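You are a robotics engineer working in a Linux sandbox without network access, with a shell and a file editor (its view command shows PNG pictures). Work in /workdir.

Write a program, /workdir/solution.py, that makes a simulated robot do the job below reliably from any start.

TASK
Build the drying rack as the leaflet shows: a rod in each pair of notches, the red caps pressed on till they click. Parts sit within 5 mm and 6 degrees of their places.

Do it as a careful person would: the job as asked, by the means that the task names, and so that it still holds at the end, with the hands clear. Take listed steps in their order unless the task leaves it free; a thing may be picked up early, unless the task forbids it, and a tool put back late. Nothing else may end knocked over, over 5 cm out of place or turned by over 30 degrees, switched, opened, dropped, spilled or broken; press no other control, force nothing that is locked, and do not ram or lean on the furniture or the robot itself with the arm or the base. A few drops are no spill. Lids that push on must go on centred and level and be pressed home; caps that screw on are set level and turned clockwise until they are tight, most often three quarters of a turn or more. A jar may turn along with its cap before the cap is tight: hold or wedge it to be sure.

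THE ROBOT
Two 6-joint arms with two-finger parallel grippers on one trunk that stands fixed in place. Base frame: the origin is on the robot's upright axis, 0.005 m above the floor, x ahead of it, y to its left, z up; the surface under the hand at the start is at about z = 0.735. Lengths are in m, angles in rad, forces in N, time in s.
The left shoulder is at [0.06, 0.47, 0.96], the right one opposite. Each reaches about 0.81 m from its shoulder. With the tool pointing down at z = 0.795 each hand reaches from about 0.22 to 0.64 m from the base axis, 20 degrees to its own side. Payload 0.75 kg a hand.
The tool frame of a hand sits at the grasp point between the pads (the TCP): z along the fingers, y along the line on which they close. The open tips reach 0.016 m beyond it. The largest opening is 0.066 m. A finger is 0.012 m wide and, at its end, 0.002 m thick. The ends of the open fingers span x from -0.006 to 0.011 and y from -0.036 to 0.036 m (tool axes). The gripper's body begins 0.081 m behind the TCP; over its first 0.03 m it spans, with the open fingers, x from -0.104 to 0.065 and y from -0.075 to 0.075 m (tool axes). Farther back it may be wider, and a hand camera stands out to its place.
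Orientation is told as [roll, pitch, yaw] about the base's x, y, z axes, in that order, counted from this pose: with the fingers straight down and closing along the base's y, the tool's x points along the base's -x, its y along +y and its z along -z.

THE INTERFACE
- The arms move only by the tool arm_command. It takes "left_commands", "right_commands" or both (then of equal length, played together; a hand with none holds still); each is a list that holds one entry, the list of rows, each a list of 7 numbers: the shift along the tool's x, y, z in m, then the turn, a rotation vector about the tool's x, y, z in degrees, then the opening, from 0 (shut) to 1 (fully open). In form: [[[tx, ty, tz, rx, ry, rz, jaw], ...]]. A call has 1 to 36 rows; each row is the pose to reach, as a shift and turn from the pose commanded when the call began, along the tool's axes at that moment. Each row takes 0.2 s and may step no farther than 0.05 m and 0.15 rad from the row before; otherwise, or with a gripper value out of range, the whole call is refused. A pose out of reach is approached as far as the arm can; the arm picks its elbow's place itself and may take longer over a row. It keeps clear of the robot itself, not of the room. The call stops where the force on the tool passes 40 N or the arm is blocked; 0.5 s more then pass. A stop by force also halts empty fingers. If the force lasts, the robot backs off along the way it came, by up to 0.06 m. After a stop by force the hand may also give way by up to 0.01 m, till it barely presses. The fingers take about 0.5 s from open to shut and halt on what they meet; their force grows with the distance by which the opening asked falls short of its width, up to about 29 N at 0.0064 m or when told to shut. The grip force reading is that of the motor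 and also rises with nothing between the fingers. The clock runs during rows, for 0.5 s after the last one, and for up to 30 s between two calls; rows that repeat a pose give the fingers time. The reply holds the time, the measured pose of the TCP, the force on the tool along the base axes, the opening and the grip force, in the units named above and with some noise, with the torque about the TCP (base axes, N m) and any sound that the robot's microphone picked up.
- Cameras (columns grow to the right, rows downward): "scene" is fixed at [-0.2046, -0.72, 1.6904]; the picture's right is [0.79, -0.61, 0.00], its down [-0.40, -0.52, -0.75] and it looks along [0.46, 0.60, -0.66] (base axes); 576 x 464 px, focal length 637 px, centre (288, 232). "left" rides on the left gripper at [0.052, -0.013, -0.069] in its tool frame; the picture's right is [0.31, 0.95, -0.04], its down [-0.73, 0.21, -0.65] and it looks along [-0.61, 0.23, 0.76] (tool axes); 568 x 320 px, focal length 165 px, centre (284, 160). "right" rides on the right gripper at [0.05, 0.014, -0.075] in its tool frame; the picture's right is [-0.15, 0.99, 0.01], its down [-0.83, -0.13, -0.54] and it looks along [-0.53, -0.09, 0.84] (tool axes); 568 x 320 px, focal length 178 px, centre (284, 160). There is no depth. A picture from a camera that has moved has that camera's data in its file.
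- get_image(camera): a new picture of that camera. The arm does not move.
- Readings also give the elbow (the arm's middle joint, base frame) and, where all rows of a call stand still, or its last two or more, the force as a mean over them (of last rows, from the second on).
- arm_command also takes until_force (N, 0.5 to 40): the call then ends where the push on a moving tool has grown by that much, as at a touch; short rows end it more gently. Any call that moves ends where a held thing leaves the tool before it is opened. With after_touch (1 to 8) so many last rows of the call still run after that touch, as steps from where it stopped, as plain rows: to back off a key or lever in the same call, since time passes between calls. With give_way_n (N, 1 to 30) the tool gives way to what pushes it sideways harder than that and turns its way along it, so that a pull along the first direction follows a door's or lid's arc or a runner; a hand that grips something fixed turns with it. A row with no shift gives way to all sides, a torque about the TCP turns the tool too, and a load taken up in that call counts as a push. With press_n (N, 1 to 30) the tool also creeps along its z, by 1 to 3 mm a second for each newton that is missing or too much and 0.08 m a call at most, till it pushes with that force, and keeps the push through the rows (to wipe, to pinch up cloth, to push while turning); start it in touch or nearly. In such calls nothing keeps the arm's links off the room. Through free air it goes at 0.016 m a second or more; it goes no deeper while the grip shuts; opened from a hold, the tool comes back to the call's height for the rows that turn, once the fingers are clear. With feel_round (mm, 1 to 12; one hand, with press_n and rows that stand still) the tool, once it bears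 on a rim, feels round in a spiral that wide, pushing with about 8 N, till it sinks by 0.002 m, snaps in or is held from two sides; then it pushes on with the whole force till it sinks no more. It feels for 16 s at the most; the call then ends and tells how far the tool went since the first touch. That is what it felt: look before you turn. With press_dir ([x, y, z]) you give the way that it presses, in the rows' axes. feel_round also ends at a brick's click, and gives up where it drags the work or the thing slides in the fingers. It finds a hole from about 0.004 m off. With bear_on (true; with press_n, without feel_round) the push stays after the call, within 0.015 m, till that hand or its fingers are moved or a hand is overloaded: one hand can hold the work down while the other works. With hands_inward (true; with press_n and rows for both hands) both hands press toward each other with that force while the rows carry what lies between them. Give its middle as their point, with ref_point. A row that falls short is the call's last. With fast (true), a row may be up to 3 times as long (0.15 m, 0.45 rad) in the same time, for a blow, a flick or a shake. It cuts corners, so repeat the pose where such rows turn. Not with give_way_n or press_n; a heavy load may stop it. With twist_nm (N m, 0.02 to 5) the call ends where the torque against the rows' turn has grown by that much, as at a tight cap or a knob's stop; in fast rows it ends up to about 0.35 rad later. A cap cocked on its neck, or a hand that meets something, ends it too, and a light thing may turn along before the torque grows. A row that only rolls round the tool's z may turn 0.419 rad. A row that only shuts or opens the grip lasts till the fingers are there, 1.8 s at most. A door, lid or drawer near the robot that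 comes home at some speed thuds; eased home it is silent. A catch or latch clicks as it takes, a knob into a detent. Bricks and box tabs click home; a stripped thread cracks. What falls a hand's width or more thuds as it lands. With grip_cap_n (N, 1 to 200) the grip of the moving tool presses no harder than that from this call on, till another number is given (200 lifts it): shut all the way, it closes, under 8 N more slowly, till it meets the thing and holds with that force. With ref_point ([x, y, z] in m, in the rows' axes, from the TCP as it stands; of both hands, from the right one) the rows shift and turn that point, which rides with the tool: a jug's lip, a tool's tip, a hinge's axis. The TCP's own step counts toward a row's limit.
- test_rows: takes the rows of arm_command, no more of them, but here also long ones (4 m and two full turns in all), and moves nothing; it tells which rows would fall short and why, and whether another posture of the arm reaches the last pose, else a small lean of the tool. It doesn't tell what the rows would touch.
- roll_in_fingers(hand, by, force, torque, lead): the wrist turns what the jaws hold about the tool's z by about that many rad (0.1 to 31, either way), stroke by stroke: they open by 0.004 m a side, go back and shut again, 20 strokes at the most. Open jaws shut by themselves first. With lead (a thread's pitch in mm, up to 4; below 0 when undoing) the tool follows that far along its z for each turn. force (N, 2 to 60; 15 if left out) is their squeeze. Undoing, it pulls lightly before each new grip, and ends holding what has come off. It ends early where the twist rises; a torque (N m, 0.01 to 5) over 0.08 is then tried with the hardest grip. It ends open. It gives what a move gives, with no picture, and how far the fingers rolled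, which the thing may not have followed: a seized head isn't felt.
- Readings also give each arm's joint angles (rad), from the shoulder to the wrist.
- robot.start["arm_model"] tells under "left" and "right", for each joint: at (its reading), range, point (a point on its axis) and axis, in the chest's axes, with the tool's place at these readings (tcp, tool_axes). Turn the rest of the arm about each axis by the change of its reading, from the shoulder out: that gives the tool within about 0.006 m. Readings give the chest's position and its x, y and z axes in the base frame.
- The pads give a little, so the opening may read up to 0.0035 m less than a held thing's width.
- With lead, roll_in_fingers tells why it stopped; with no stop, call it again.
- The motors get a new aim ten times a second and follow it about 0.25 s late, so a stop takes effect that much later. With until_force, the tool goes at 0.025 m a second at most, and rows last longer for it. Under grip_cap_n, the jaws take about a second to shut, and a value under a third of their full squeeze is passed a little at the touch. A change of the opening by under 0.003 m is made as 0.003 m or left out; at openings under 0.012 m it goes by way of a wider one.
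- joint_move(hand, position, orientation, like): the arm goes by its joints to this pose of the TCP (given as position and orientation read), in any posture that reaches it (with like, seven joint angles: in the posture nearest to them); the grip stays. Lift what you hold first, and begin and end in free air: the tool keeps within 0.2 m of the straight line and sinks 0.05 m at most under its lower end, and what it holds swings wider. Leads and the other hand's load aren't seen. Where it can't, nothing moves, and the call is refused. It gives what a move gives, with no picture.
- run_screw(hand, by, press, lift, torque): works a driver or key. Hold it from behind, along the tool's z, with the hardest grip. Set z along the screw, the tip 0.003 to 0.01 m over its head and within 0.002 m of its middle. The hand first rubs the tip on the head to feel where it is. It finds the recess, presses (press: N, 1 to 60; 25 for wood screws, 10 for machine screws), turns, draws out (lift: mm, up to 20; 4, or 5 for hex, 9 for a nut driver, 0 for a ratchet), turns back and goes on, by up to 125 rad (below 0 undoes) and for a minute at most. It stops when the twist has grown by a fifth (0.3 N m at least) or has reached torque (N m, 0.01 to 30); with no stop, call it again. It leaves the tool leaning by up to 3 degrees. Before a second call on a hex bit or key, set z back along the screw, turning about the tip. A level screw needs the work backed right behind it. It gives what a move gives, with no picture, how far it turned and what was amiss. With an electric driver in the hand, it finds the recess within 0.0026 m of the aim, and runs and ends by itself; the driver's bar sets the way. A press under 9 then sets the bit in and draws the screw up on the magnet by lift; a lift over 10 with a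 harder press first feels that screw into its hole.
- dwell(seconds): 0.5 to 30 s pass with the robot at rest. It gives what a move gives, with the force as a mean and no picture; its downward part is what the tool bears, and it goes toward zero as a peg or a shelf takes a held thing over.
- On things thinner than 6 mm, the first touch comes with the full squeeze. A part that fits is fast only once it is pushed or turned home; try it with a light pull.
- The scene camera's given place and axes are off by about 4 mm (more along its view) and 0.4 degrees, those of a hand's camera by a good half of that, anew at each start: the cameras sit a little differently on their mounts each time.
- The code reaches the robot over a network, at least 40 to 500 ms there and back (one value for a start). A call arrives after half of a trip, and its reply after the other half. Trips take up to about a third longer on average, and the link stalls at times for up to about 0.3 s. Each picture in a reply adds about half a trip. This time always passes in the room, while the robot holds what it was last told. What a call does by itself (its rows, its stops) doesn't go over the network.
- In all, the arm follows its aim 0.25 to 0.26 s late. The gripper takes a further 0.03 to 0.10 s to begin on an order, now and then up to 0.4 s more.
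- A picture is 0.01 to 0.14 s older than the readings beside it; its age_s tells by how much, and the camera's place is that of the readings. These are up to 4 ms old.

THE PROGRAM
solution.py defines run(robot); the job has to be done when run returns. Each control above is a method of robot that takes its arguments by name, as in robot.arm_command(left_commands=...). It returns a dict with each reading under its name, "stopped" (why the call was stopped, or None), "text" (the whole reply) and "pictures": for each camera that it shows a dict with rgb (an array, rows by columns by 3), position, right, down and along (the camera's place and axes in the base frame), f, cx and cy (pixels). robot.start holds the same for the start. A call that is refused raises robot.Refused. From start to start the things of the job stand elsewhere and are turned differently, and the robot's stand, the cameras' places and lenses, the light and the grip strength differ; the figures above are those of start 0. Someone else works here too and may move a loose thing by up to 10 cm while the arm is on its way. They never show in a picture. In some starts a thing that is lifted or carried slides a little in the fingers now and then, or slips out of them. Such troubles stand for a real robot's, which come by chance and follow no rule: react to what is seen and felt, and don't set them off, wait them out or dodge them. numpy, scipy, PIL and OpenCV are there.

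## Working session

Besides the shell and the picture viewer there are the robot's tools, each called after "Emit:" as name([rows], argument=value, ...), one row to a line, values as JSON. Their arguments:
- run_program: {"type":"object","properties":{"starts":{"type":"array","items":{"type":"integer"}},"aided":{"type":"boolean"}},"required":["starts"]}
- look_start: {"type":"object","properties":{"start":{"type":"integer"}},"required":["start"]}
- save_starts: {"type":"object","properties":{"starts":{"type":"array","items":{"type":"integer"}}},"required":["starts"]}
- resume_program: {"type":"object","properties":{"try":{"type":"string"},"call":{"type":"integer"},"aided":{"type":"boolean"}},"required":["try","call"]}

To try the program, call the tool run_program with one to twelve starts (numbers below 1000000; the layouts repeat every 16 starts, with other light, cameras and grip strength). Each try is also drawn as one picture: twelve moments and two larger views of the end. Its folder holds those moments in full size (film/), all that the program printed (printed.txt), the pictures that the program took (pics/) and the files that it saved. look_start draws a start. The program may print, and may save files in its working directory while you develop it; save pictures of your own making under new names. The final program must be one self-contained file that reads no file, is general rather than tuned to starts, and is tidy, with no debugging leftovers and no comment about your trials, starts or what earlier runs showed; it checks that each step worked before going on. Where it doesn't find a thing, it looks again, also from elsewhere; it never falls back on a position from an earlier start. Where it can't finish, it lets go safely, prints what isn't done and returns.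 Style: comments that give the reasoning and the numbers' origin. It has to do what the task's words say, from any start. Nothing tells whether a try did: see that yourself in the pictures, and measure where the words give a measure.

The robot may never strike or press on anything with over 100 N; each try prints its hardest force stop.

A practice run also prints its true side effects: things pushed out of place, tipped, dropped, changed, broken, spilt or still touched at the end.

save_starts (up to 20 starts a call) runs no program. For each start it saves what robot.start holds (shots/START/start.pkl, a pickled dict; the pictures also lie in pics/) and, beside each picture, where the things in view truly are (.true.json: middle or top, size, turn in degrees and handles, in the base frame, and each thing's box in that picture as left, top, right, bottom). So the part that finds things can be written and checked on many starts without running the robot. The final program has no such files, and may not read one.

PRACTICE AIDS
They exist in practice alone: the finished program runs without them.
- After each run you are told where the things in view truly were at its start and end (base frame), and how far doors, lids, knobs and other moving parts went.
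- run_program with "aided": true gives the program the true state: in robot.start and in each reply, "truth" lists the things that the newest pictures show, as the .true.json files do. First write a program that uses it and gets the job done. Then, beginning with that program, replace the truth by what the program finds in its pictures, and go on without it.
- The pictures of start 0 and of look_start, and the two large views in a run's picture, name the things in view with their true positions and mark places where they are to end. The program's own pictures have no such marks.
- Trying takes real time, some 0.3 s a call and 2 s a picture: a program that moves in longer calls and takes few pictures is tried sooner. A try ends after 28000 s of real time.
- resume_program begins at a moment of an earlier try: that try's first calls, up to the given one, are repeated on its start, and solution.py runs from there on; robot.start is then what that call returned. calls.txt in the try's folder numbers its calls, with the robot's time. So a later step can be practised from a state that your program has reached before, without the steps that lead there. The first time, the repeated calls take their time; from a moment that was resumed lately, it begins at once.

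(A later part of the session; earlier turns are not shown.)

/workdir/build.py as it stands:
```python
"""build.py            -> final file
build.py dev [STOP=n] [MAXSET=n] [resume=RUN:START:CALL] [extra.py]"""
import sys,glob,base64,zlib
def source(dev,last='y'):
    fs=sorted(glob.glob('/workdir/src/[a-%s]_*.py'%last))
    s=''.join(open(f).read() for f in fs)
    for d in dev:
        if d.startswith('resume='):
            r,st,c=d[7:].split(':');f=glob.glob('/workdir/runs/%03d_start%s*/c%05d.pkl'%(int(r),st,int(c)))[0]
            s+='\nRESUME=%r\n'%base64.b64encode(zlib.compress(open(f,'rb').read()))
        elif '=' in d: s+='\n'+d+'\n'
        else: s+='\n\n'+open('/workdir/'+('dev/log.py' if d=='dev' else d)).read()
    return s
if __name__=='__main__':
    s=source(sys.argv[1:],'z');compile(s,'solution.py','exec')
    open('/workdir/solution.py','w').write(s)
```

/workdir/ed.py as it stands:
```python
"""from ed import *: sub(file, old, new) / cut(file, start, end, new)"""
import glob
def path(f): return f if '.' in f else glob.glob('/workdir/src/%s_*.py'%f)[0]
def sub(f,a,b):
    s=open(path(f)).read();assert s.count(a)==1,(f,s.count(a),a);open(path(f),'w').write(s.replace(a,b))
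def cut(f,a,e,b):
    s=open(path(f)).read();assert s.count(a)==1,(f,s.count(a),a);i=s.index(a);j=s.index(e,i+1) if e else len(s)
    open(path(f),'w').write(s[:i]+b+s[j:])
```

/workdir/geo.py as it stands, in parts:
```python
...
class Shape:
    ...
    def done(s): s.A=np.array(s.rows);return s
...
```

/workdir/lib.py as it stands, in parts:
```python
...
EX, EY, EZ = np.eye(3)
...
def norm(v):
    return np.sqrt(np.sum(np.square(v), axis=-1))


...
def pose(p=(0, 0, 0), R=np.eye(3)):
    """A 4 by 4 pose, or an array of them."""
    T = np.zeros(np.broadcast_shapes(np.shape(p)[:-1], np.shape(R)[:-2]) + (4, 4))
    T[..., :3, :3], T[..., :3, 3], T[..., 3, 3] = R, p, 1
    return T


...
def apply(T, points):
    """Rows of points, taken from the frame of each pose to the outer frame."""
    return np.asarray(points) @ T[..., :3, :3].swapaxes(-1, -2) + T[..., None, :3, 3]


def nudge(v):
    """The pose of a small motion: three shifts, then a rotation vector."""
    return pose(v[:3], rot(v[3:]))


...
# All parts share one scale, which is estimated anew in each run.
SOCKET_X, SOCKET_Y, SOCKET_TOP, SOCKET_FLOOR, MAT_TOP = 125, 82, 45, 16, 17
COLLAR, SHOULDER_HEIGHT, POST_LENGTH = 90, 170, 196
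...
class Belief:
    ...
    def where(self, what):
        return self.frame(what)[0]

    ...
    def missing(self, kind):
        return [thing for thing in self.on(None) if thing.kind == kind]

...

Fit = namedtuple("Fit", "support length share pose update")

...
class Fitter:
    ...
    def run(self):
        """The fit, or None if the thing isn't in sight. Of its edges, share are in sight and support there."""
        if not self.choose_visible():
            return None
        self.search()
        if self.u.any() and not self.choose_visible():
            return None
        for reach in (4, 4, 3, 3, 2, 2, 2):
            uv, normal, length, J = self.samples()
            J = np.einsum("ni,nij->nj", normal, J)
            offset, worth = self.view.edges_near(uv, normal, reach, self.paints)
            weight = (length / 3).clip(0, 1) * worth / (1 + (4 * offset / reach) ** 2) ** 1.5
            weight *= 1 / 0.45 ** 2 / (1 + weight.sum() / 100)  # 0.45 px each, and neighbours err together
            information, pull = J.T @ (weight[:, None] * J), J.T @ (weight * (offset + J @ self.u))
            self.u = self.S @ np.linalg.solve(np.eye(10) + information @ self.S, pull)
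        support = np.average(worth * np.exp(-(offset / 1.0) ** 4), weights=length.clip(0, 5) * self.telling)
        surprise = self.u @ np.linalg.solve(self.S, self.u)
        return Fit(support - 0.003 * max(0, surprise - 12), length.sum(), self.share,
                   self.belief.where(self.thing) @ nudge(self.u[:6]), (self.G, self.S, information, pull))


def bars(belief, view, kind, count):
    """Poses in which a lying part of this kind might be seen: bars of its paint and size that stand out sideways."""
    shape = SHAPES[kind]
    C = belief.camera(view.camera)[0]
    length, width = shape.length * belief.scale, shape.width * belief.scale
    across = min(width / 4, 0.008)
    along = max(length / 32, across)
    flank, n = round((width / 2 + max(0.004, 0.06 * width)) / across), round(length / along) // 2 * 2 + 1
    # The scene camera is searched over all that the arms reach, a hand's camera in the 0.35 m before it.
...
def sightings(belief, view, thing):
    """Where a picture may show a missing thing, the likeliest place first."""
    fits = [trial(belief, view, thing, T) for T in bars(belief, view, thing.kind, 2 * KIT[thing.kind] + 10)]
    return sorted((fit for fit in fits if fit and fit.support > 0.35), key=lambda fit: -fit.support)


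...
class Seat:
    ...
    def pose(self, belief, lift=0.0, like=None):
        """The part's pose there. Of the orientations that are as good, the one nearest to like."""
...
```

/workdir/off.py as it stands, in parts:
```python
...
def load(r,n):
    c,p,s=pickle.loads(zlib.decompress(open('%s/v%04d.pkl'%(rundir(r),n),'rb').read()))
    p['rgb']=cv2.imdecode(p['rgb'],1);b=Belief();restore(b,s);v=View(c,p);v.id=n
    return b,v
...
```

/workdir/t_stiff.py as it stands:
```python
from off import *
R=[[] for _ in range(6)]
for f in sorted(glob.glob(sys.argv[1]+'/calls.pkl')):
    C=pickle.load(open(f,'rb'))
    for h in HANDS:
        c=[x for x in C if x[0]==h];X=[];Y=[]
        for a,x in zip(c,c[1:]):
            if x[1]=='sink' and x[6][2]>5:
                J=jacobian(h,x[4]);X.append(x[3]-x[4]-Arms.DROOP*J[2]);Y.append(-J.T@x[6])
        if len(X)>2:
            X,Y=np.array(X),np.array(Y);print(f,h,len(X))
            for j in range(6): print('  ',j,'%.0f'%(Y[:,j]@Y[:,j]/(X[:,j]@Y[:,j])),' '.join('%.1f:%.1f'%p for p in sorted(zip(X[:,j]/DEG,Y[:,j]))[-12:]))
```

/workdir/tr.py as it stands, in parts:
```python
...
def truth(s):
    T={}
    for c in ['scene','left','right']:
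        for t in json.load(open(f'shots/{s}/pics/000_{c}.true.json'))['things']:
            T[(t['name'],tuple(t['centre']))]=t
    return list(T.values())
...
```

```bash
cd /workdir && cat > tmp/e.py <<'E'
import sys; sys.path.insert(0,'.')
from ed import *
sub('e','"support length share pose update"','"support weakest length share pose update"')
cut('e','        support = np.average(worth','def bars','''        there, length = worth * np.exp(-offset ** 4), length.clip(1e-3, 5)
        support = np.average(there, weights=length * self.telling)
        weakest = min(np.average(there, weights=length * (self.telling == sort)) for sort in set(self.telling))
        surprise = self.u @ np.linalg.solve(self.S, self.u)
        return Fit(support - 0.003 * max(0, surprise - 12), weakest, length.sum(), self.share,
                   self.belief.where(self.thing) @ nudge(self.u[:6]), (self.G, self.S, information, pull))


''')
sub('c','125, 82, 45, 16, 17','125, 82, 45, 17, 17')
E
python tmp/e.py; cat > t_sight.py <<'E'
from off import *
kind=sys.argv[1];res=[]
for r,ns in [('8:%d'%s,(15,16)) for s in (32,33,34,37,42)]+[('11:%d'%s,range(15,25)) for s in (3,12,32)]:
  s=int(r.split(':')[1]);tr=[x for x in truth(s%16) if kind in x['name'].split()];tb=truth(s%16)[0];C=[np.array(x['centre'][:2]) for x in tr]
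  if kind=='rod': C.sort(key=lambda c:c[1]);C.append(2*C[-1]-C[-2])
  for n in ns:
    b,v=load(r,n)
    if v.camera=='scene': continue
    off=b.where(b.base)[:2,3]-[x for x in truth(s%16) if 'base' in x['name']][0]['centre'][:2]
    for t in b.things:
        if t.kind==kind: t.parent=None
    t=b.missing(kind)[0];done=[]
    for f in sightings(b,v,t):
        c=apply(f.pose,[.098*b.scale*EZ*(kind=='post')])[0,:2]-off
        if any(norm(np.cross(np.r_[c-d,0],f.pose[:3,2]))<.008 for d in done): continue
        done.append(c)
        if f.share>(.85 if kind=='post' else .5): res.append((min(norm(c-x) for x in C)<.008,f.support,f.weakest))
for k in (1,0): print(kind,k,' '.join('%d/%d'%(x[1]*100,x[2]*100) for x in sorted([x for x in res if x[0]==k],reverse=not k)[:40]))
E
export OMP_NUM_THREADS=1; python t_sight.py post > tmp/p1.txt & python t_sight.py rod; wait; cat tmp/p1.txt; sed -i "s/x\[1\]=='sink' and x\[6\]\[2\]>5/x[6][2]>6/" t_stiff.py;  python t_stiff.py 'runs/011*'
```

```text
rod 1 39/35 39/30 50/52 52/35 52/34 54/20 60/42 61/19 64/46 66/49 66/45 66/43 66/43 66/51 67/49 67/52 67/42 67/46 68/49 68/51 68/41 69/48 69/46 70/50 70/44 70/53 70/53 71/48 71/53 71/48 75/58 75/54 75/62 76/55
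rod 0 75/68 70/45 69/54 66/41 65/38 62/41 61/43 60/38 55/32 54/48 54/37 53/15 53/47 52/18 51/9 48/2 48/40 48/37 48/19 47/42 47/2 47/33 47/38 46/14 46/9 46/12 46/26 45/4 45/41 45/11 45/19 44/1 44/8 44/11 44/12 43/1 43/4 43/18 43/35 43/14
post 1 45/8 49/19 59/30 64/29 64/58 65/49 66/35 67/53 68/33 68/26 70/56 71/53 72/53 72/47 73/40 75/52 75/53 75/47 75/42 76/56 76/40 77/48 79/45 79/46 79/59 79/43 80/45 81/59 81/50 81/50 81/55 81/47 82/55 83/63 83/62 84/60 85/73 88/75
post 0 72/41 62/13 61/9 60/8 59/47 58/3 58/25 56/21 55/12 55/22 55/7 55/17 54/5 54/5 54/4 53/13 52/9 52/6 51/15 51/7 51/11 50/12 50/16 50/9 49/21 49/15 49/15 49/5 49/6 48/0 47/13 47/24 47/30 47/3 46/8 46/2 46/36 46/16 46/19 46/18
runs/011_start3/calls.pkl right 12
   0 5655 -0.2:0.6 -0.1:-0.6 -0.1:0.5 -0.1:0.2 -0.1:0.2 -0.1:0.2 -0.1:-0.1 -0.1:0.8 -0.0:0.7 0.0:0.6 0.1:0.7 0.2:0.6
   1 229 1.0:3.3 1.1:4.6 1.2:3.0 1.4:5.5 1.6:5.9 1.9:8.2 2.1:7.9 2.2:8.1 2.3:9.0 2.4:10.6 2.8:11.4 2.9:12.0
   2 257 -0.3:0.3 -0.2:0.5 0.2:1.4 0.5:2.7 0.6:2.1 0.6:3.6 0.6:4.1 0.7:2.3 0.8:2.4 0.9:4.2 1.5:6.4 1.7:6.7
   3 73 0.6:0.2 0.7:0.2 0.8:1.1 0.8:1.7 0.8:0.6 0.9:0.5 0.9:0.7 1.0:1.8 1.2:1.4 1.3:1.3 1.4:1.9 1.5:1.1
   4 119 -1.8:-3.1 -1.8:-3.7 -1.4:-3.7 -1.2:-2.3 -1.2:-1.0 -0.8:-1.6 -0.8:-1.2 -0.7:-1.7 -0.6:-1.4 -0.6:-1.4 -0.5:-1.5 -0.4:-0.6
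   5 12 -0.4:0.0 0.1:0.1 0.1:0.0 0.3:0.1 0.3:0.1 0.4:0.0 0.4:0.0 0.4:0.0 0.4:0.0 0.5:0.1 0.7:0.1 1.0:0.0
runs/011_start32/calls.pkl left 15
   0 951 -0.0:-0.1 0.0:-0.5 0.0:-0.5 0.0:-0.3 0.0:-0.4 0.1:-0.1 0.1:-0.5 0.1:-0.0 0.1:-0.4 0.2:0.2 0.2:0.0 0.2:-0.1
   1 234 0.9:3.9 0.9:5.8 1.0:5.8 1.1:5.8 1.2:4.7 1.2:5.7 1.2:5.6 1.3:5.8 1.6:6.3 2.0:8.3 2.6:10.3 3.6:2.5
   2 377 -0.4:-0.6 -0.1:0.5 -0.1:1.0 -0.0:0.1 0.0:0.4 0.0:0.9 0.0:0.2 0.1:0.7 0.1:0.6 0.1:0.6 0.1:0.6 0.2:1.1
   3 64 -0.9:-0.8 -0.9:-1.1 -0.9:-0.3 -0.9:-1.0 -0.9:-1.0 -0.9:-1.2 -0.6:-0.5 -0.6:0.1 -0.5:-0.8 -0.5:-0.7 -0.2:0.1 -0.1:-0.2
   4 128 -1.8:-1.1 -1.8:-3.3 -1.7:-2.8 -1.6:-3.5 -1.5:-3.2 -1.4:-3.7 -1.2:-3.6 -1.2:-2.3 -0.9:-1.9 -0.8:-2.1 -0.7:-1.6 -0.6:-1.8
   5 6 -0.6:-0.0 -0.6:-0.1 -0.6:-0.1 -0.5:-0.1 -0.5:-0.1 -0.4:-0.1 -0.3:-0.0 -0.3:-0.0 -0.3:-0.0 -0.3:-0.0 -0.3:-0.0 -0.2:-0.0
runs/011_start32/calls.pkl right 3
   0 2136 -0.1:-0.5 -0.0:0.0 -0.0:-1.1
   1 219 1.7:5.4 2.4:9.8 3.0:11.3
   2 380 -0.1:1.7 0.7:5.1 1.1:5.6
   3 61 -1.1:-1.3 -1.1:-1.2 -1.0:-0.4
   4 109 -1.3:-2.4 -1.1:-2.1 -0.5:-1.3
   5 89 -0.2:-0.0 -0.0:-0.1 0.1:-0.1
```

```bash
cd /workdir && wc -l src/*.py dev/*.py && cat build.py && cat src/a_math.py src/b_arm.py src/c_parts.py
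```

```text
    86 src/a_math.py
   131 src/b_arm.py
   152 src/c_parts.py
   218 src/d_belief.py
   264 src/e_vision.py
   225 src/f_motion.py
   191 src/g_looking.py
    73 src/h_seats.py
   172 src/i_plan.py
   167 src/j_hands.py
   160 src/k_job.py
    20 dev/jit.py
   109 dev/log.py
    24 dev/survey.py
  1992 total
"""build.py            -> final file
build.py dev [STOP=n] [MAXSET=n] [resume=RUN:START:CALL] [extra.py]"""
import sys,glob,base64,zlib
def source(dev,last='y'):
    fs=sorted(glob.glob('/workdir/src/[a-%s]_*.py'%last))
    s=''.join(open(f).read() for f in fs)
    for d in dev:
        if d.startswith('resume='):
            r,st,c=d[7:].split(':');f=glob.glob('/workdir/runs/%03d_start%s*/c%05d.pkl'%(int(r),st,int(c)))[0]
            s+='\nRESUME=%r\n'%base64.b64encode(zlib.compress(open(f,'rb').read()))
        elif '=' in d: s+='\n'+d+'\n'
        else: s+='\n\n'+open('/workdir/'+('dev/log.py' if d=='dev' else d)).read()
    return s
if __name__=='__main__':
    s=source(sys.argv[1:],'z');compile(s,'solution.py','exec')
    open('/workdir/solution.py','w').write(s)
import itertools
from collections import namedtuple

import cv2
import numpy as np
from scipy.spatial import ConvexHull, cKDTree
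from scipy.spatial.transform import Rotation

MM, DEG = 1e-3, np.pi / 180
EX, EY, EZ = np.eye(3)
HANDS = ("left", "right")
OTHER = {"left": "right", "right": "left"}


# ---------------------------------------------------------------- geometry

def norm(v):
    return np.sqrt(np.sum(np.square(v), axis=-1))


def unit(v):
    return np.asarray(v) / np.maximum(norm(v), 1e-12)[..., None]


def wrap(angle, period=2 * np.pi):
    return (angle + period / 2) % period - period / 2


def rot(vector):
    return cv2.Rodrigues(np.array(vector, float))[0]


def rotvec(R):
    return Rotation.from_matrix(R).as_rotvec()


def pose(p=(0, 0, 0), R=np.eye(3)):
    """A 4 by 4 pose, or an array of them."""
    T = np.zeros(np.broadcast_shapes(np.shape(p)[:-1], np.shape(R)[:-2]) + (4, 4))
    T[..., :3, :3], T[..., :3, 3], T[..., 3, 3] = R, p, 1
    return T


def inv(T):
    return np.linalg.inv(T)


def apply(T, points):
    """Rows of points, taken from the frame of each pose to the outer frame."""
    return np.asarray(points) @ T[..., :3, :3].swapaxes(-1, -2) + T[..., None, :3, 3]


def nudge(v):
    """The pose of a small motion: three shifts, then a rotation vector."""
    return pose(v[:3], rot(v[3:]))


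def shifted(T, by):
    return pose(T[..., :3, 3] + by, T[..., :3, :3])


def gap(A, B):
    """Shift and turn, in the outer frame's axes, that take pose A to pose B."""
    return np.r_[B[:3, 3] - A[:3, 3], rotvec(B[:3, :3] @ A[:3, :3].T)]


def advanced(T, v):
    """The inverse of gap: advanced(A, gap(A, B)) is B."""
    return pose(T[:3, 3] + v[:3], rot(v[3:]) @ T[:3, :3])


def heading(v):
    return np.arctan2(v[1], v[0])


def swing(a, b):
    """The smallest rotation that takes direction a to direction b."""
    axis = np.cross(a, b)
    return rot(unit(axis) * np.arctan2(norm(axis), np.dot(a, b)))


def axes_along(z, x):
    """Rotations whose third axis is z and whose first is as near to x as can be."""
    z = unit(z)
    y = unit(np.cross(z, x))
    return np.stack(np.broadcast_arrays(np.cross(y, z), y, z), -1)


# ---------------------------------------------------------------- the arms' build

# Link lengths as in robot.start["arm_model"]. The joints are counted right-handed about z, y, y, z, y, z.
SHOULDER = {"left": np.array([0.06, 0.47, 0.96]), "right": np.array([0.06, -0.47, 0.96])}
UPPER_ARM, FOREARM, WRIST = np.array([0.06, 0, 0.3]), 0.3, 0.2
# The model's ranges less a little. The elbow stays bent by 0.25 rad and the wrist by 0.12 rad, always
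# to the same side, so that the robot's own choice of posture is the one that is reckoned with here.
JOINT_LOW = np.array([-2.0, -1.7, 0.45, -3.03, 0.12, -3.03])
JOINT_HIGH = np.array([2.0, 1.215, 2.95, 3.03, 2.18, 3.03])
# Kept free when planning, for the corrections that the pictures ask for later.
JOINT_SPARE = np.array([0.05, 0.04, 0.12, 0.15, 0.13, 0.15])


def turns(axis, angles):
    """Rotation matrices about one axis, for an array of angles."""
    K = np.cross(np.eye(3), axis)
    angles = np.asarray(angles)[..., None, None]
    return np.eye(3) + np.sin(angles) * K + (1 - np.cos(angles)) * (K @ K)


def forward(hand, q):
    """Poses of the upper arm, the forearm and the tool."""
    q = np.moveaxis(q, -1, 0)
    upper = turns(EZ, q[0]) @ turns(EY, q[1])
    fore = upper @ turns(EY, q[2]) @ turns(EZ, q[3])
    tool = fore @ turns(EY, q[4]) @ turns(EZ, q[5])
    elbow = SHOULDER[hand] + upper @ UPPER_ARM
    tcp = elbow + FOREARM * fore[..., 2] + WRIST * tool[..., 2]
    return pose(SHOULDER[hand], upper), pose(elbow, fore), pose(tcp, tool)


def inverse(hand, T):
    """Joint angles for tool poses. A pose that is too far away gives a straight elbow."""
    w = T[..., :3, 3] - WRIST * T[..., :3, 2] - SHOULDER[hand]
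    a, crook = norm(UPPER_ARM), np.arctan2(UPPER_ARM[0], UPPER_ARM[2])
    bend = np.arccos(np.clip((norm(w) ** 2 - a * a - FOREARM ** 2) / (2 * a * FOREARM), -1, 1))
    pan = np.arctan2(w[..., 1], w[..., 0])
    lift = (np.arctan2(norm(w[..., :2]), w[..., 2]) - crook
            - np.arctan2(FOREARM * np.sin(bend), a + FOREARM * np.cos(bend)))
    M = turns(EY, -lift - bend - crook) @ turns(EZ, -pan) @ T[..., :3, :3]
    return np.stack([pan, lift, bend + crook, np.arctan2(M[..., 1, 2], M[..., 0, 2]),
                     np.arccos(np.clip(M[..., 2, 2], -1, 1)), np.arctan2(M[..., 2, 1], -M[..., 2, 0])], -1)


def in_range(q, spare=1.0):
    return np.all((q > JOINT_LOW + spare * JOINT_SPARE) & (q < JOINT_HIGH - spare * JOINT_SPARE), -1)


def strain(q):
    """Grows from 0 to about 1 for each joint that nears the end of its range."""
    room = np.minimum(q - JOINT_LOW, JOINT_HIGH - q) / JOINT_SPARE
    return np.exp((1 - room.clip(1)) / 1.5).sum(-1)


def jacobian(hand, q):
    """Shift and turn of the tool for a turn of each joint, 6 by 6."""
    upper, fore, tool = (T[:3].T for T in forward(hand, q))
    axes = np.array([EZ, upper[1], upper[1], fore[2], fore[1], tool[2]])
    points = np.array([upper[3], upper[3], fore[3], fore[3], tool[3] - WRIST * tool[2], tool[3]])
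    return np.c_[np.cross(axes, tool[3] - points), axes].T


def solid(corners):
    """A convex body as 18 planes (outward normal, offset), repeated where it has fewer."""
    return np.resize(np.unique(ConvexHull(corners).equations.round(6) + 0.0, axis=0), (18, 4))


def box(low, high):
    return solid(list(itertools.product(*zip(low, high))))


def placed(solids, T, scale=1.0, grow=0.0):
    normals = solids[..., :3] @ T[:3, :3].T
    return np.concatenate([normals, (scale * solids[..., 3] - normals @ T[:3, 3] - grow)[..., None]], -1)


def outside(solids, points):
    """How far, at the least, each point is from the nearest of the solids."""
    return (np.tensordot(points, solids[..., :3], (-1, -1)) + solids[..., 3]).max(-1).min(-1)


def hidden(solids, eye, points):
    """Which of the points lie behind or in one of the solids, seen from the eye."""
    a = solids @ np.r_[eye, 1]
    b = (points @ solids[..., :3].reshape(-1, 3).T).reshape(len(points), *a.shape) + solids[..., 3]
    i, j = np.nonzero(~((a > 0) & (b > 0)).any(-1))
    a, b = a[j], b[i, j]
    t = a / np.where(a == b, 1, a - b)
    through = np.where(a > 0, t, 0).max(-1) < np.where(b > 0, t, 1).min(-1)
    return np.bincount(i[through], minlength=len(points)) > 0


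class Limb:
    """A convex piece of an arm, given by sections (z, x from, x to, y from, y to) in mm of its link's frame."""

    def __init__(self, link, sections, finger=0):
        self.link, self.finger = link, finger
        sections = np.array(sections) * MM
        skin = []
        for a, b in zip(sections, sections[1:]):
            for z, x0, x1, y0, y1 in np.linspace(a, b, int(abs(a[0] - b[0]) / 0.03) + 2):
                xs, ys = (np.linspace(u, v, int(abs(u - v) / 0.04) + 2) for u, v in ((x0, x1), (y0, y1)))
                skin += [(x, y * (finger or 1), z) for x in xs for y in ys if x in (x0, x1) or y in (y0, y1)]
        self.skin = np.unique(skin, axis=0)
        self.solid = solid(self.skin)
        self.middle = self.skin.mean(0)
        self.radius = norm(self.skin - self.middle).max()

    def frame(self, links, opening):
        return links[self.link] @ pose(EY * self.finger * opening / 2) if self.finger else links[self.link]


def limbs(camera):
    """An arm's pieces: the sizes that the task tells, the rest measured in pictures. The camera comes last."""
    finger = [(16, -5, 8, 0, 2.5), (0, -11, 13, 0, 8), (-25, -19, 20, 0, 17), (-55, -28, 28, 0, 24),
              (-78, -28, 28, 0, 24)]
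    x, y, z = camera / MM
    return [Limb(0, [(40, -30, 45, -45, 45), (325, -30, 85, -45, 45)]),
            Limb(1, [(-25, -50, 50, -50, 50), (110, -45, 45, -45, 45)]),
            Limb(1, [(110, -25, 25, -25, 25), (220, -28, 28, -48, 48), (322, -25, 25, -48, 48)]),
            Limb(2, finger, 1), Limb(2, finger, -1),
            Limb(2, [(-76, -28, 22, -75, 75), (-112, -28, 22, -75, 75)]),
            Limb(2, [(-112, -36, 30, -38, 38), (-160, -36, 36, -48, 48), (-220, -30, 30, -48, 48)]),
            Limb(2, [(-90, -100, -28, -24, 24), (-115, -113, -28, -24, 24), (-140, -108, -28, -24, 24)]),
            Limb(2, [(z + 12, 30, x + 15, y - 15, y + 15), (z - 22, 20, x + 15, y - 15, y + 15)])]


# The plate that the arms stand on, which may overhang the table, and the mast between them.
TRUNK = np.array([box((-0.3, -0.63, 0.8), (0.19, 0.63, 0.835)), box((-0.15, -0.05, 0.8), (0.05, 0.05, 1.4))])


# ---------------------------------------------------------------- the kit

# Sizes in mm of the kit at scale 1, measured by fitting these models to close pictures from many sides.
# All parts share one scale, which is estimated anew in each run.
SOCKET_X, SOCKET_Y, SOCKET_TOP, SOCKET_FLOOR, MAT_TOP = 125, 82, 45, 17, 17
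COLLAR, SHOULDER_HEIGHT, POST_LENGTH = 90, 170, 196
BAR, TOOTH, NOTCHES = 14, 22, (-54, -18, 18, 54)
# Hue in degrees and how far it may stray under a colour cast, least and most saturation, least brightness.
PAINTS = {"wood": (33, 22, 0.14, 2, 0.22), "yellow": (50, 16, 0.28, 2, 0.22), "teal": (176, 35, 0.2, 2, 0.15),
          "red": (2, 16, 0.38, 2, 0.2), "mint": (150, 75, 0.04, 0.4, 0.3), "white": (0, 200, -1, 0.27, 0.42)}


class Shape:
    """A part's edges (to fit pictures), solids (to hide what is behind) and balls (to keep clear of)."""

    def __init__(self, paint, length, width, lying, is_round=False):
        self.paint, self.length, self.width, self.is_round = paint, length * MM, width * MM, is_round
        self.lying = lying  # its pose, long side along x, about the middle of what is seen from above
        self.edges, self.solids, self.balls = np.zeros((0, 7)), np.zeros((0, 18, 4)), np.zeros((0, 4))
        self.paints, self.telling = np.zeros(0, int), np.zeros(0)

    def mark(self, paint=None, telling=1):
        """Notes the paint beside the edges drawn last, and how much they do to tell the part from others."""
        count = len(self.edges) - len(self.paints)
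        self.paints = np.r_[self.paints, [list(PAINTS).index(paint or self.paint)] * count]
        self.telling = np.r_[self.telling, [telling] * count]
        return self

    def line(self, a, b, flank=0):
        """Edge samples some 2.5 mm apart: place, step along the edge, and the radius if it is a tube's flank."""
        a, b = np.array(a, float), np.array(b, float)
        n = int(np.clip(norm(b - a) / 2.5, 2, 60))
        rows = [[*(a + t * (b - a)), *((b - a) / n), flank] for t in (np.arange(n) + 0.5) / n]
        self.edges = np.r_[self.edges, np.array(rows) * MM]

    def ring(self, z, r, x=0, y=0):
        n = int(8 + 2 * r)
        step = 2 * np.pi * r / n
        rows = [[x + r * c, y + r * s, z, -s * step, c * step, 0, 0] for c, s in circle(n)]
        self.edges = np.r_[self.edges, np.array(rows) * MM]

    def tube(self, z0, z1, r, x=0, y=0):
        for side in (-1, 1):
            self.line((x, y, z0), (x, y, z1), side * r)
        self.fill(solid([(MM * (x + r * c), MM * (y + r * s), MM * z) for c, s in circle(12) for z in (z0, z1)]))

    def fill(self, body):
        self.solids = np.r_[self.solids, body[None]]

    def chain(self, a, b, r):
        n = int(norm(np.subtract(a, b)) / 9 + 1.9)
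        self.balls = np.r_[self.balls, np.linspace((*a, r), (*b, r), n) * MM]

    def outline(self, eye):
        """The edge samples as seen from the eye, and for the flanks the direction outward."""
        points, r = self.edges[:, :3].copy(), self.edges[:, 6:]
        toward = (eye - points) * (1, 1, 0)
        sine = np.minimum(abs(r) / norm(toward)[:, None], 1)
        outward = sine * unit(toward) + np.sign(r) * np.sqrt(1 - sine ** 2) * np.cross(EZ, unit(toward))
        return points + abs(r) * outward, outward


def circle(n):
    angles = np.arange(n) * 2 * np.pi / n
    return np.c_[np.cos(angles), np.sin(angles)]


def base_shape():
    s = Shape("mint", 176, 210, pose(-MAT_TOP * MM * EZ, rot(90 * DEG * EZ)))
    s.fill(box((-0.145, -0.1, 0), (0.145, 0.1, 0.016)))
    for i in (-1, 1):
        s.line((-105, 88 * i, MAT_TOP), (105, 88 * i, MAT_TOP))
        s.line((105 * i, -88, MAT_TOP), (105 * i, 88, MAT_TOP))
    s.mark()
    for i in (-1, 1):
        for z in (0.5, 15.5):
            s.line((-139, 100 * i, z), (139, 100 * i, z))
            s.line((145 * i, -94, z), (145 * i, 94, z))
        for y in (-SOCKET_Y, SOCKET_Y):
            x = i * SOCKET_X
            s.tube(16, SOCKET_TOP, 13, x, y)
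            s.ring(SOCKET_TOP, 13, x, y)
            s.ring(SOCKET_TOP, 6.7, x, y)
            s.chain((x, y, 28), (x, y, 36), 14)
    return s.mark("white")


def rail_shape(paint, hole):
    s = Shape(paint, 188, 22, pose(-16 * MM * EZ))
    flanks = [(-66.9, -65.4)] + [(x + i * 6.8, x + i * 8.3) for x in NOTCHES for i in (-1, 1)] + [(66.9, 65.4)]
    profile = [(-94, 0), (-94, BAR)]
    for (foot0, top0), (foot1, top1) in zip(flanks[::2], flanks[1::2]):
        profile += [(foot0, BAR), (top0, TOOTH), (top1, TOOTH), (foot1, BAR)]
        s.fill(box((top0 * MM, -0.011, 0), (top1 * MM, 0.011, TOOTH * MM)))
    profile += [(94, BAR), (94, 0), (-94, 0)]
    s.fill(box((-0.094, -0.011, 0), (0.094, 0.011, BAR * MM)))
    for (x0, z0), (x1, z1) in zip(profile, profile[1:]):
        s.line((x1, -11, z1), (x1, 11, z1))
        for y in (-11, 11):
            s.line((x0, y, z0), (x1, y, z1))
    for i in (-1, 1):
        s.ring(BAR, hole, i * SOCKET_Y)
        s.chain((-88, 4.5 * i, 7), (88, 4.5 * i, 7), 7)
        s.chain((-62, 7 * i, 18), (62, 7 * i, 18), 4.5)
    return s.mark()


def post_shape():
    s = Shape("wood", 190, 14, pose(-95 * MM * EX, rot(90 * DEG * EY)), True)
    s.tube(0, COLLAR - 4, 7)
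    s.tube(COLLAR, SHOULDER_HEIGHT, 7)
    s.mark()  # long flanks are found in any wood grain, too: the ends and the collar are what tells
    s.tube(COLLAR - 4, COLLAR, 11)
    for z, r in ((0.2, 6.6), (COLLAR - 4, 11), (COLLAR, 11), (SHOULDER_HEIGHT, 6.8), (POST_LENGTH, 2.6)):
        s.ring(z, r)
    s.mark(telling=3)
    s.tube(SHOULDER_HEIGHT, POST_LENGTH - 3, 4.5)
    s.fill(box((-0.002, -0.002, 0), (0.002, 0.002, POST_LENGTH * MM)))
    s.chain((0, 0, 5), (0, 0, 165), 7.5)
    s.chain((0, 0, 87), (0, 0, 87), 11)
    s.chain((0, 0, 176), (0, 0, 192), 5)
    return s.mark(telling=8)  # only the pin shows which way round it lies


def rod_shape():
    s = Shape("wood", 296, 12, pose(R=rot(90 * DEG * EY)), True)
    s.tube(-144, 144, 6)
    s.mark()
    s.chain((0, 0, -135), (0, 0, 135), 6.5)
    for i in (-1, 1):
        s.tube(144 * i, 150 * i, 8.7)
        for z, r in ((144, 6), (144, 8.7), (150, 8)):
            s.ring(z * i, r)
        s.chain((0, 0, 145 * i), (0, 0, 145 * i), 9)
    return s.mark("white", 5)


def cap_shape():
    s = Shape("red", 20, 22, pose(-13 * MM * EZ), True)
    s.tube(0, 15.5, 11)
    s.fill(solid([(MM * r * c, MM * r * d, MM * z) for c, d in circle(12) for z, r in ((15, 11), (20, 7))]))
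    for z, r in ((0, 11), (15.5, 11), (20, 7)):
        s.ring(z, r)
    s.chain((0, 0, 9), (0, 0, 9), 12)
    return s.mark()


SHAPES = {"base": base_shape(), "post": post_shape(), "rod": rod_shape(), "cap": cap_shape(),
          "teal rail": rail_shape("teal", 7.3), "yellow rail": rail_shape("yellow", 4.8)}
KIT = {"base": 1, "teal rail": 2, "yellow rail": 2, "cap": 4, "rod": 8, "post": 4}
```

```bash
cd /workdir && cat src/d_belief.py
```

```text
# ---------------------------------------------------------------- what is known, and how well

def spread(shift_mm, turn_deg):
    """Six standard deviations from one or three of each sort."""
    return np.r_[np.ones(3) * shift_mm * MM, np.ones(3) * turn_deg * DEG]


def both(R):
    """Turns a shift and a rotation vector alike."""
    return np.kron(np.eye(2), R)


def carried(J, lever):
    """How a point moves that rides, at the end of the lever, on a frame that moves by J."""
    return np.r_[J[:3] + np.cross(J[3:].T, lever).T, J[3:]]


class Thing:
    """A part of the kit. Its pose is told in its parent's frame: the table's, a hand's or the base's."""

    def __init__(self, kind):
        self.kind, self.parent, self.local = kind, None, None

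    @property
    def shape(self):
        return SHAPES[self.kind]

    @property
    def is_known(self):
        return self.parent.is_known if isinstance(self.parent, Thing) else self.parent is not None


class Belief:
    """One Kalman filter over the parts' poses and the errors of the arms and cameras.

    The readings are off by degrees, the fits have some 0.4 mm of play. But nearly all of the error
    stays the same through a run (joint zeros, sag, mounts), so every picture helps to take it out.
    """

    PLAY = spread(0.6, 0.18)  # what is left after that, and changes with the posture

    def __init__(self):
        self.things = [Thing(kind) for kind, count in KIT.items() for _ in range(count)]
        self.base = self.things[0]
        # The spreads are those that the task tells for sizes, stand, cameras and readings.
        prior = {"scale": [0.04], "table": [0.008], "scene": spread((4, 4, 8), 0.4)}
        for hand in HANDS:
            prior[hand, "zero"] = np.array([1.3, 1.3, 1.5, 2, 2, 2]) * DEG
            prior[hand, "sag"] = np.array([0, 1, 1.5, 3, 3, 0]) * DEG  # per metre of lever
            prior[hand, "stand"] = np.full(3, 3.5 * MM)
            prior[hand, "mount"] = spread(2.5, 0.3)
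            prior[hand, "play"] = self.PLAY
        prior.update({thing: np.zeros(6) for thing in self.things})
        ends = np.cumsum([len(v) for v in prior.values()])
        self.slot = {name: slice(end - len(v), end) for (name, v), end in zip(prior.items(), ends)}
        self.prior = np.concatenate(list(prior.values()))
        self.x, self.P = np.zeros(ends[-1]), np.diag(self.prior ** 2)
        self.reading = {}  # each arm's joint angles
        self.opening = {}  # of each hand
        self.mount = {}    # each camera's given pose: on its tool, or in the room
        self.limbs = {}
        self.bound_for = {hand: [] for hand in HANDS}  # postures that the other arm has to leave room for
        self.leaflet = np.zeros((0, 18, 4))

    def __getitem__(self, name):
        return self.x[self.slot[name]]

    @property
    def scale(self):
        return np.exp(self["scale"][0])

    @property
    def table(self):
        return 0.738 + self["table"][0]

    def sag(self, hand, q):
        """True less read joint angles, near this posture."""
        return self[hand, "zero"] + self[hand, "sag"] * jacobian(hand, q)[2]

    def posture(self, hand):
        return self.reading[hand] + self.sag(hand, self.reading[hand])

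    def reading_for(self, hand, T):
        """What the joints will read when the tool truly is at T."""
        q = inverse(hand, shifted(T @ inv(nudge(self[hand, "play"])), -self[hand, "stand"]))
        return q - self.sag(hand, q - self[hand, "zero"])

    def read(self, hand, q):
        """Takes in new joint angles. The farther the arm went, the less is known of its play."""
        keep = np.exp(-norm(q - self.reading.get(hand, q)) / 0.4)
        s = self.slot[hand, "play"]
        self.x[s] *= keep
        self.P[s] *= keep
        self.P[:, s] *= keep
        self.P[s, s] += np.diag((1 - keep ** 2) * self.PLAY ** 2)
        self.reading[hand] = q

    def frame(self, what):
        """The pose of the table, a tool or a thing, and how it shifts and turns with the state."""
        J = np.zeros((6, len(self.x)))
        if what == "table":
            J[2, self.slot["table"]] = 1
            return pose(self.table * EZ), J
        if what in HANDS:
            q = self.posture(what)
            joints = jacobian(what, q)
            J[:, self.slot[what, "zero"]], J[:, self.slot[what, "sag"]] = joints, joints * joints[2]
            J[:3, self.slot[what, "stand"]] = np.eye(3)
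            return self.child(shifted(forward(what, q)[2], self[what, "stand"]), J, (what, "play"))
        return self.child(*self.frame(what.parent), what, what.local)

    def child(self, T, J, name, local=np.eye(4)):
        C = T @ local @ nudge(self[name])
        J = carried(J, C[:3, 3] - T[:3, 3])
        J[:, self.slot[name]] = both(C[:3, :3])
        return C, J

    def camera(self, name):
        if name == "scene":
            return self.child(self.mount[name], np.zeros((6, len(self.x))), name)
        return self.child(*self.frame(name), (name, "mount"), self.mount[name])

    def where(self, what):
        return self.frame(what)[0]

    def relative(self, camera, thing):
        """A thing's pose before a camera, and how that (in its own axes) and its size go with the state."""
        (C, Jc), (T, J) = self.camera(camera), self.frame(thing)
        G = both(T[:3, :3].T) @ (J - carried(Jc, T[:3, 3] - C[:3, 3]))
        return inv(C) @ T, np.r_[G, np.eye(1, len(self.x), self.slot["scale"].start)]

    def learn(self, G, S, information, pull):
        """The Kalman update, from the normal equations of a fit whose unknowns had the covariance S."""
        PG = self.P @ G.T
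        gain = PG @ inv(np.eye(len(G)) + information @ S)
        self.x = self.x + gain @ pull
        self.P = self.P - gain @ information @ PG.T
        self.P = (self.P + self.P.T) / 2
        for thing in self.known():
            thing.local = thing.local @ nudge(self[thing])
            self.x[self.slot[thing]] = 0

    def put(self, thing, parent, T, sigma, frame=None):
        """Starts afresh with a thing: it is at T, give or take sigma, and goes with the parent."""
        s = self.slot[thing]
        self.P[s] = self.P[:, s] = 0
        thing.parent, thing.local = parent, inv(self.where(parent)) @ T
        self.doubt(thing, sigma, frame)

    def doubt(self, thing, sigma, frame=None):
        """The thing may have moved by sigma along and about a frame's axes; without one, about its own middle."""
        T, frame = self.where(thing), pose(self.middle(thing)) if frame is None else frame
        A = both(T[:3, :3].T) @ carried(both(frame[:3, :3]) * sigma, T[:3, 3] - frame[:3, 3])
        A[5] *= not thing.shape.is_round  # a spin that can't be seen is left alone
        self.P[self.slot[thing], self.slot[thing]] += A @ A.T

    def unsettle(self, thing, times=1.0):
        """Allows for the small moves that go unnoticed: a slide between the pads, a nudge on the table."""
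        if thing.parent in HANDS:
            self.doubt(thing, times * spread((3, 0.3, 2), (0.3, 3, 0.3)), self.where(thing.parent))
        elif thing is self.base:
            self.doubt(thing, times * spread((2, 2, 0), (0, 0, 0.5)))
        else:
            self.doubt(thing, times * spread((1.5, 1.5, 1), 0.8))

    def loosen(self, hand):
        """Under a changed load the slack in an arm's gears falls differently."""
        s = self.slot[hand, "play"]
        self.P[s, s] += np.diag(spread(1.5, 0.4) ** 2)

    def uncertainty(self, a, b, point):
        """Covariance of the offset between two things, where they meet."""
        Ja, Jb = (carried(J, point - T[:3, 3])[:3] for T, J in (self.frame(a), self.frame(b)))
        return (Ja - Jb) @ self.P @ (Ja - Jb).T

    def known(self):
        return [thing for thing in self.things if thing.is_known]

    def missing(self, kind):
        return [thing for thing in self.on(None) if thing.kind == kind]

    def on(self, parent):
        return [thing for thing in self.things if thing.parent == parent]

    def balls(self, thing, T=None):
        balls = thing.shape.balls * self.scale
        return np.c_[apply(self.where(thing) if T is None else T, balls[:, :3]), balls[:, 3]]

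    def middle(self, thing):
        return self.balls(thing)[:, :3].mean(0)

    def landmarks(self, thing, T=None):
        """Some points along the top of a thing, for a camera to aim at."""
        balls = self.balls(thing, T)
        balls = balls[np.linspace(0, len(balls) - 1, 12).astype(int)]
        return balls[:, :3] + balls[:, 3:] * EZ

    def arm_solids(self, hand, grow, q=None, camera=True):
        links = forward(hand, self.posture(hand) if q is None else q)
        links = [shifted(T, self[hand, "stand"]) for T in links]
        return [placed(limb.solid[None], limb.frame(links, self.opening[hand]), 1, grow * (1 if limb.finger else 3))
                for limb in self.limbs[hand][:None if camera else -1]]

    def arm_balls(self, hand, q=None, opening=None):
        links = forward(hand, self.posture(hand) if q is None else q)
        return np.concatenate([np.c_[apply(limb.frame(links, opening or self.opening[hand]), limb.skin)
                                     + self[hand, "stand"], np.full(len(limb.skin), 0.002 if limb.finger else 0.01)]
                               for limb in self.limbs[hand]])

    def screens(self, camera, but=(), q=None):
        """All that can hide something from a camera. The arms are grown a little, to keep off their outlines."""
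        solids = [placed(thing.shape.solids, self.where(thing), self.scale, -0.3 * MM)
                  for thing in self.known() if thing not in but]
        for hand in HANDS:
            solids += self.arm_solids(hand, MM, q, False) if hand == camera else self.arm_solids(hand, 2 * MM)
        return np.concatenate([*solids, TRUNK])
```

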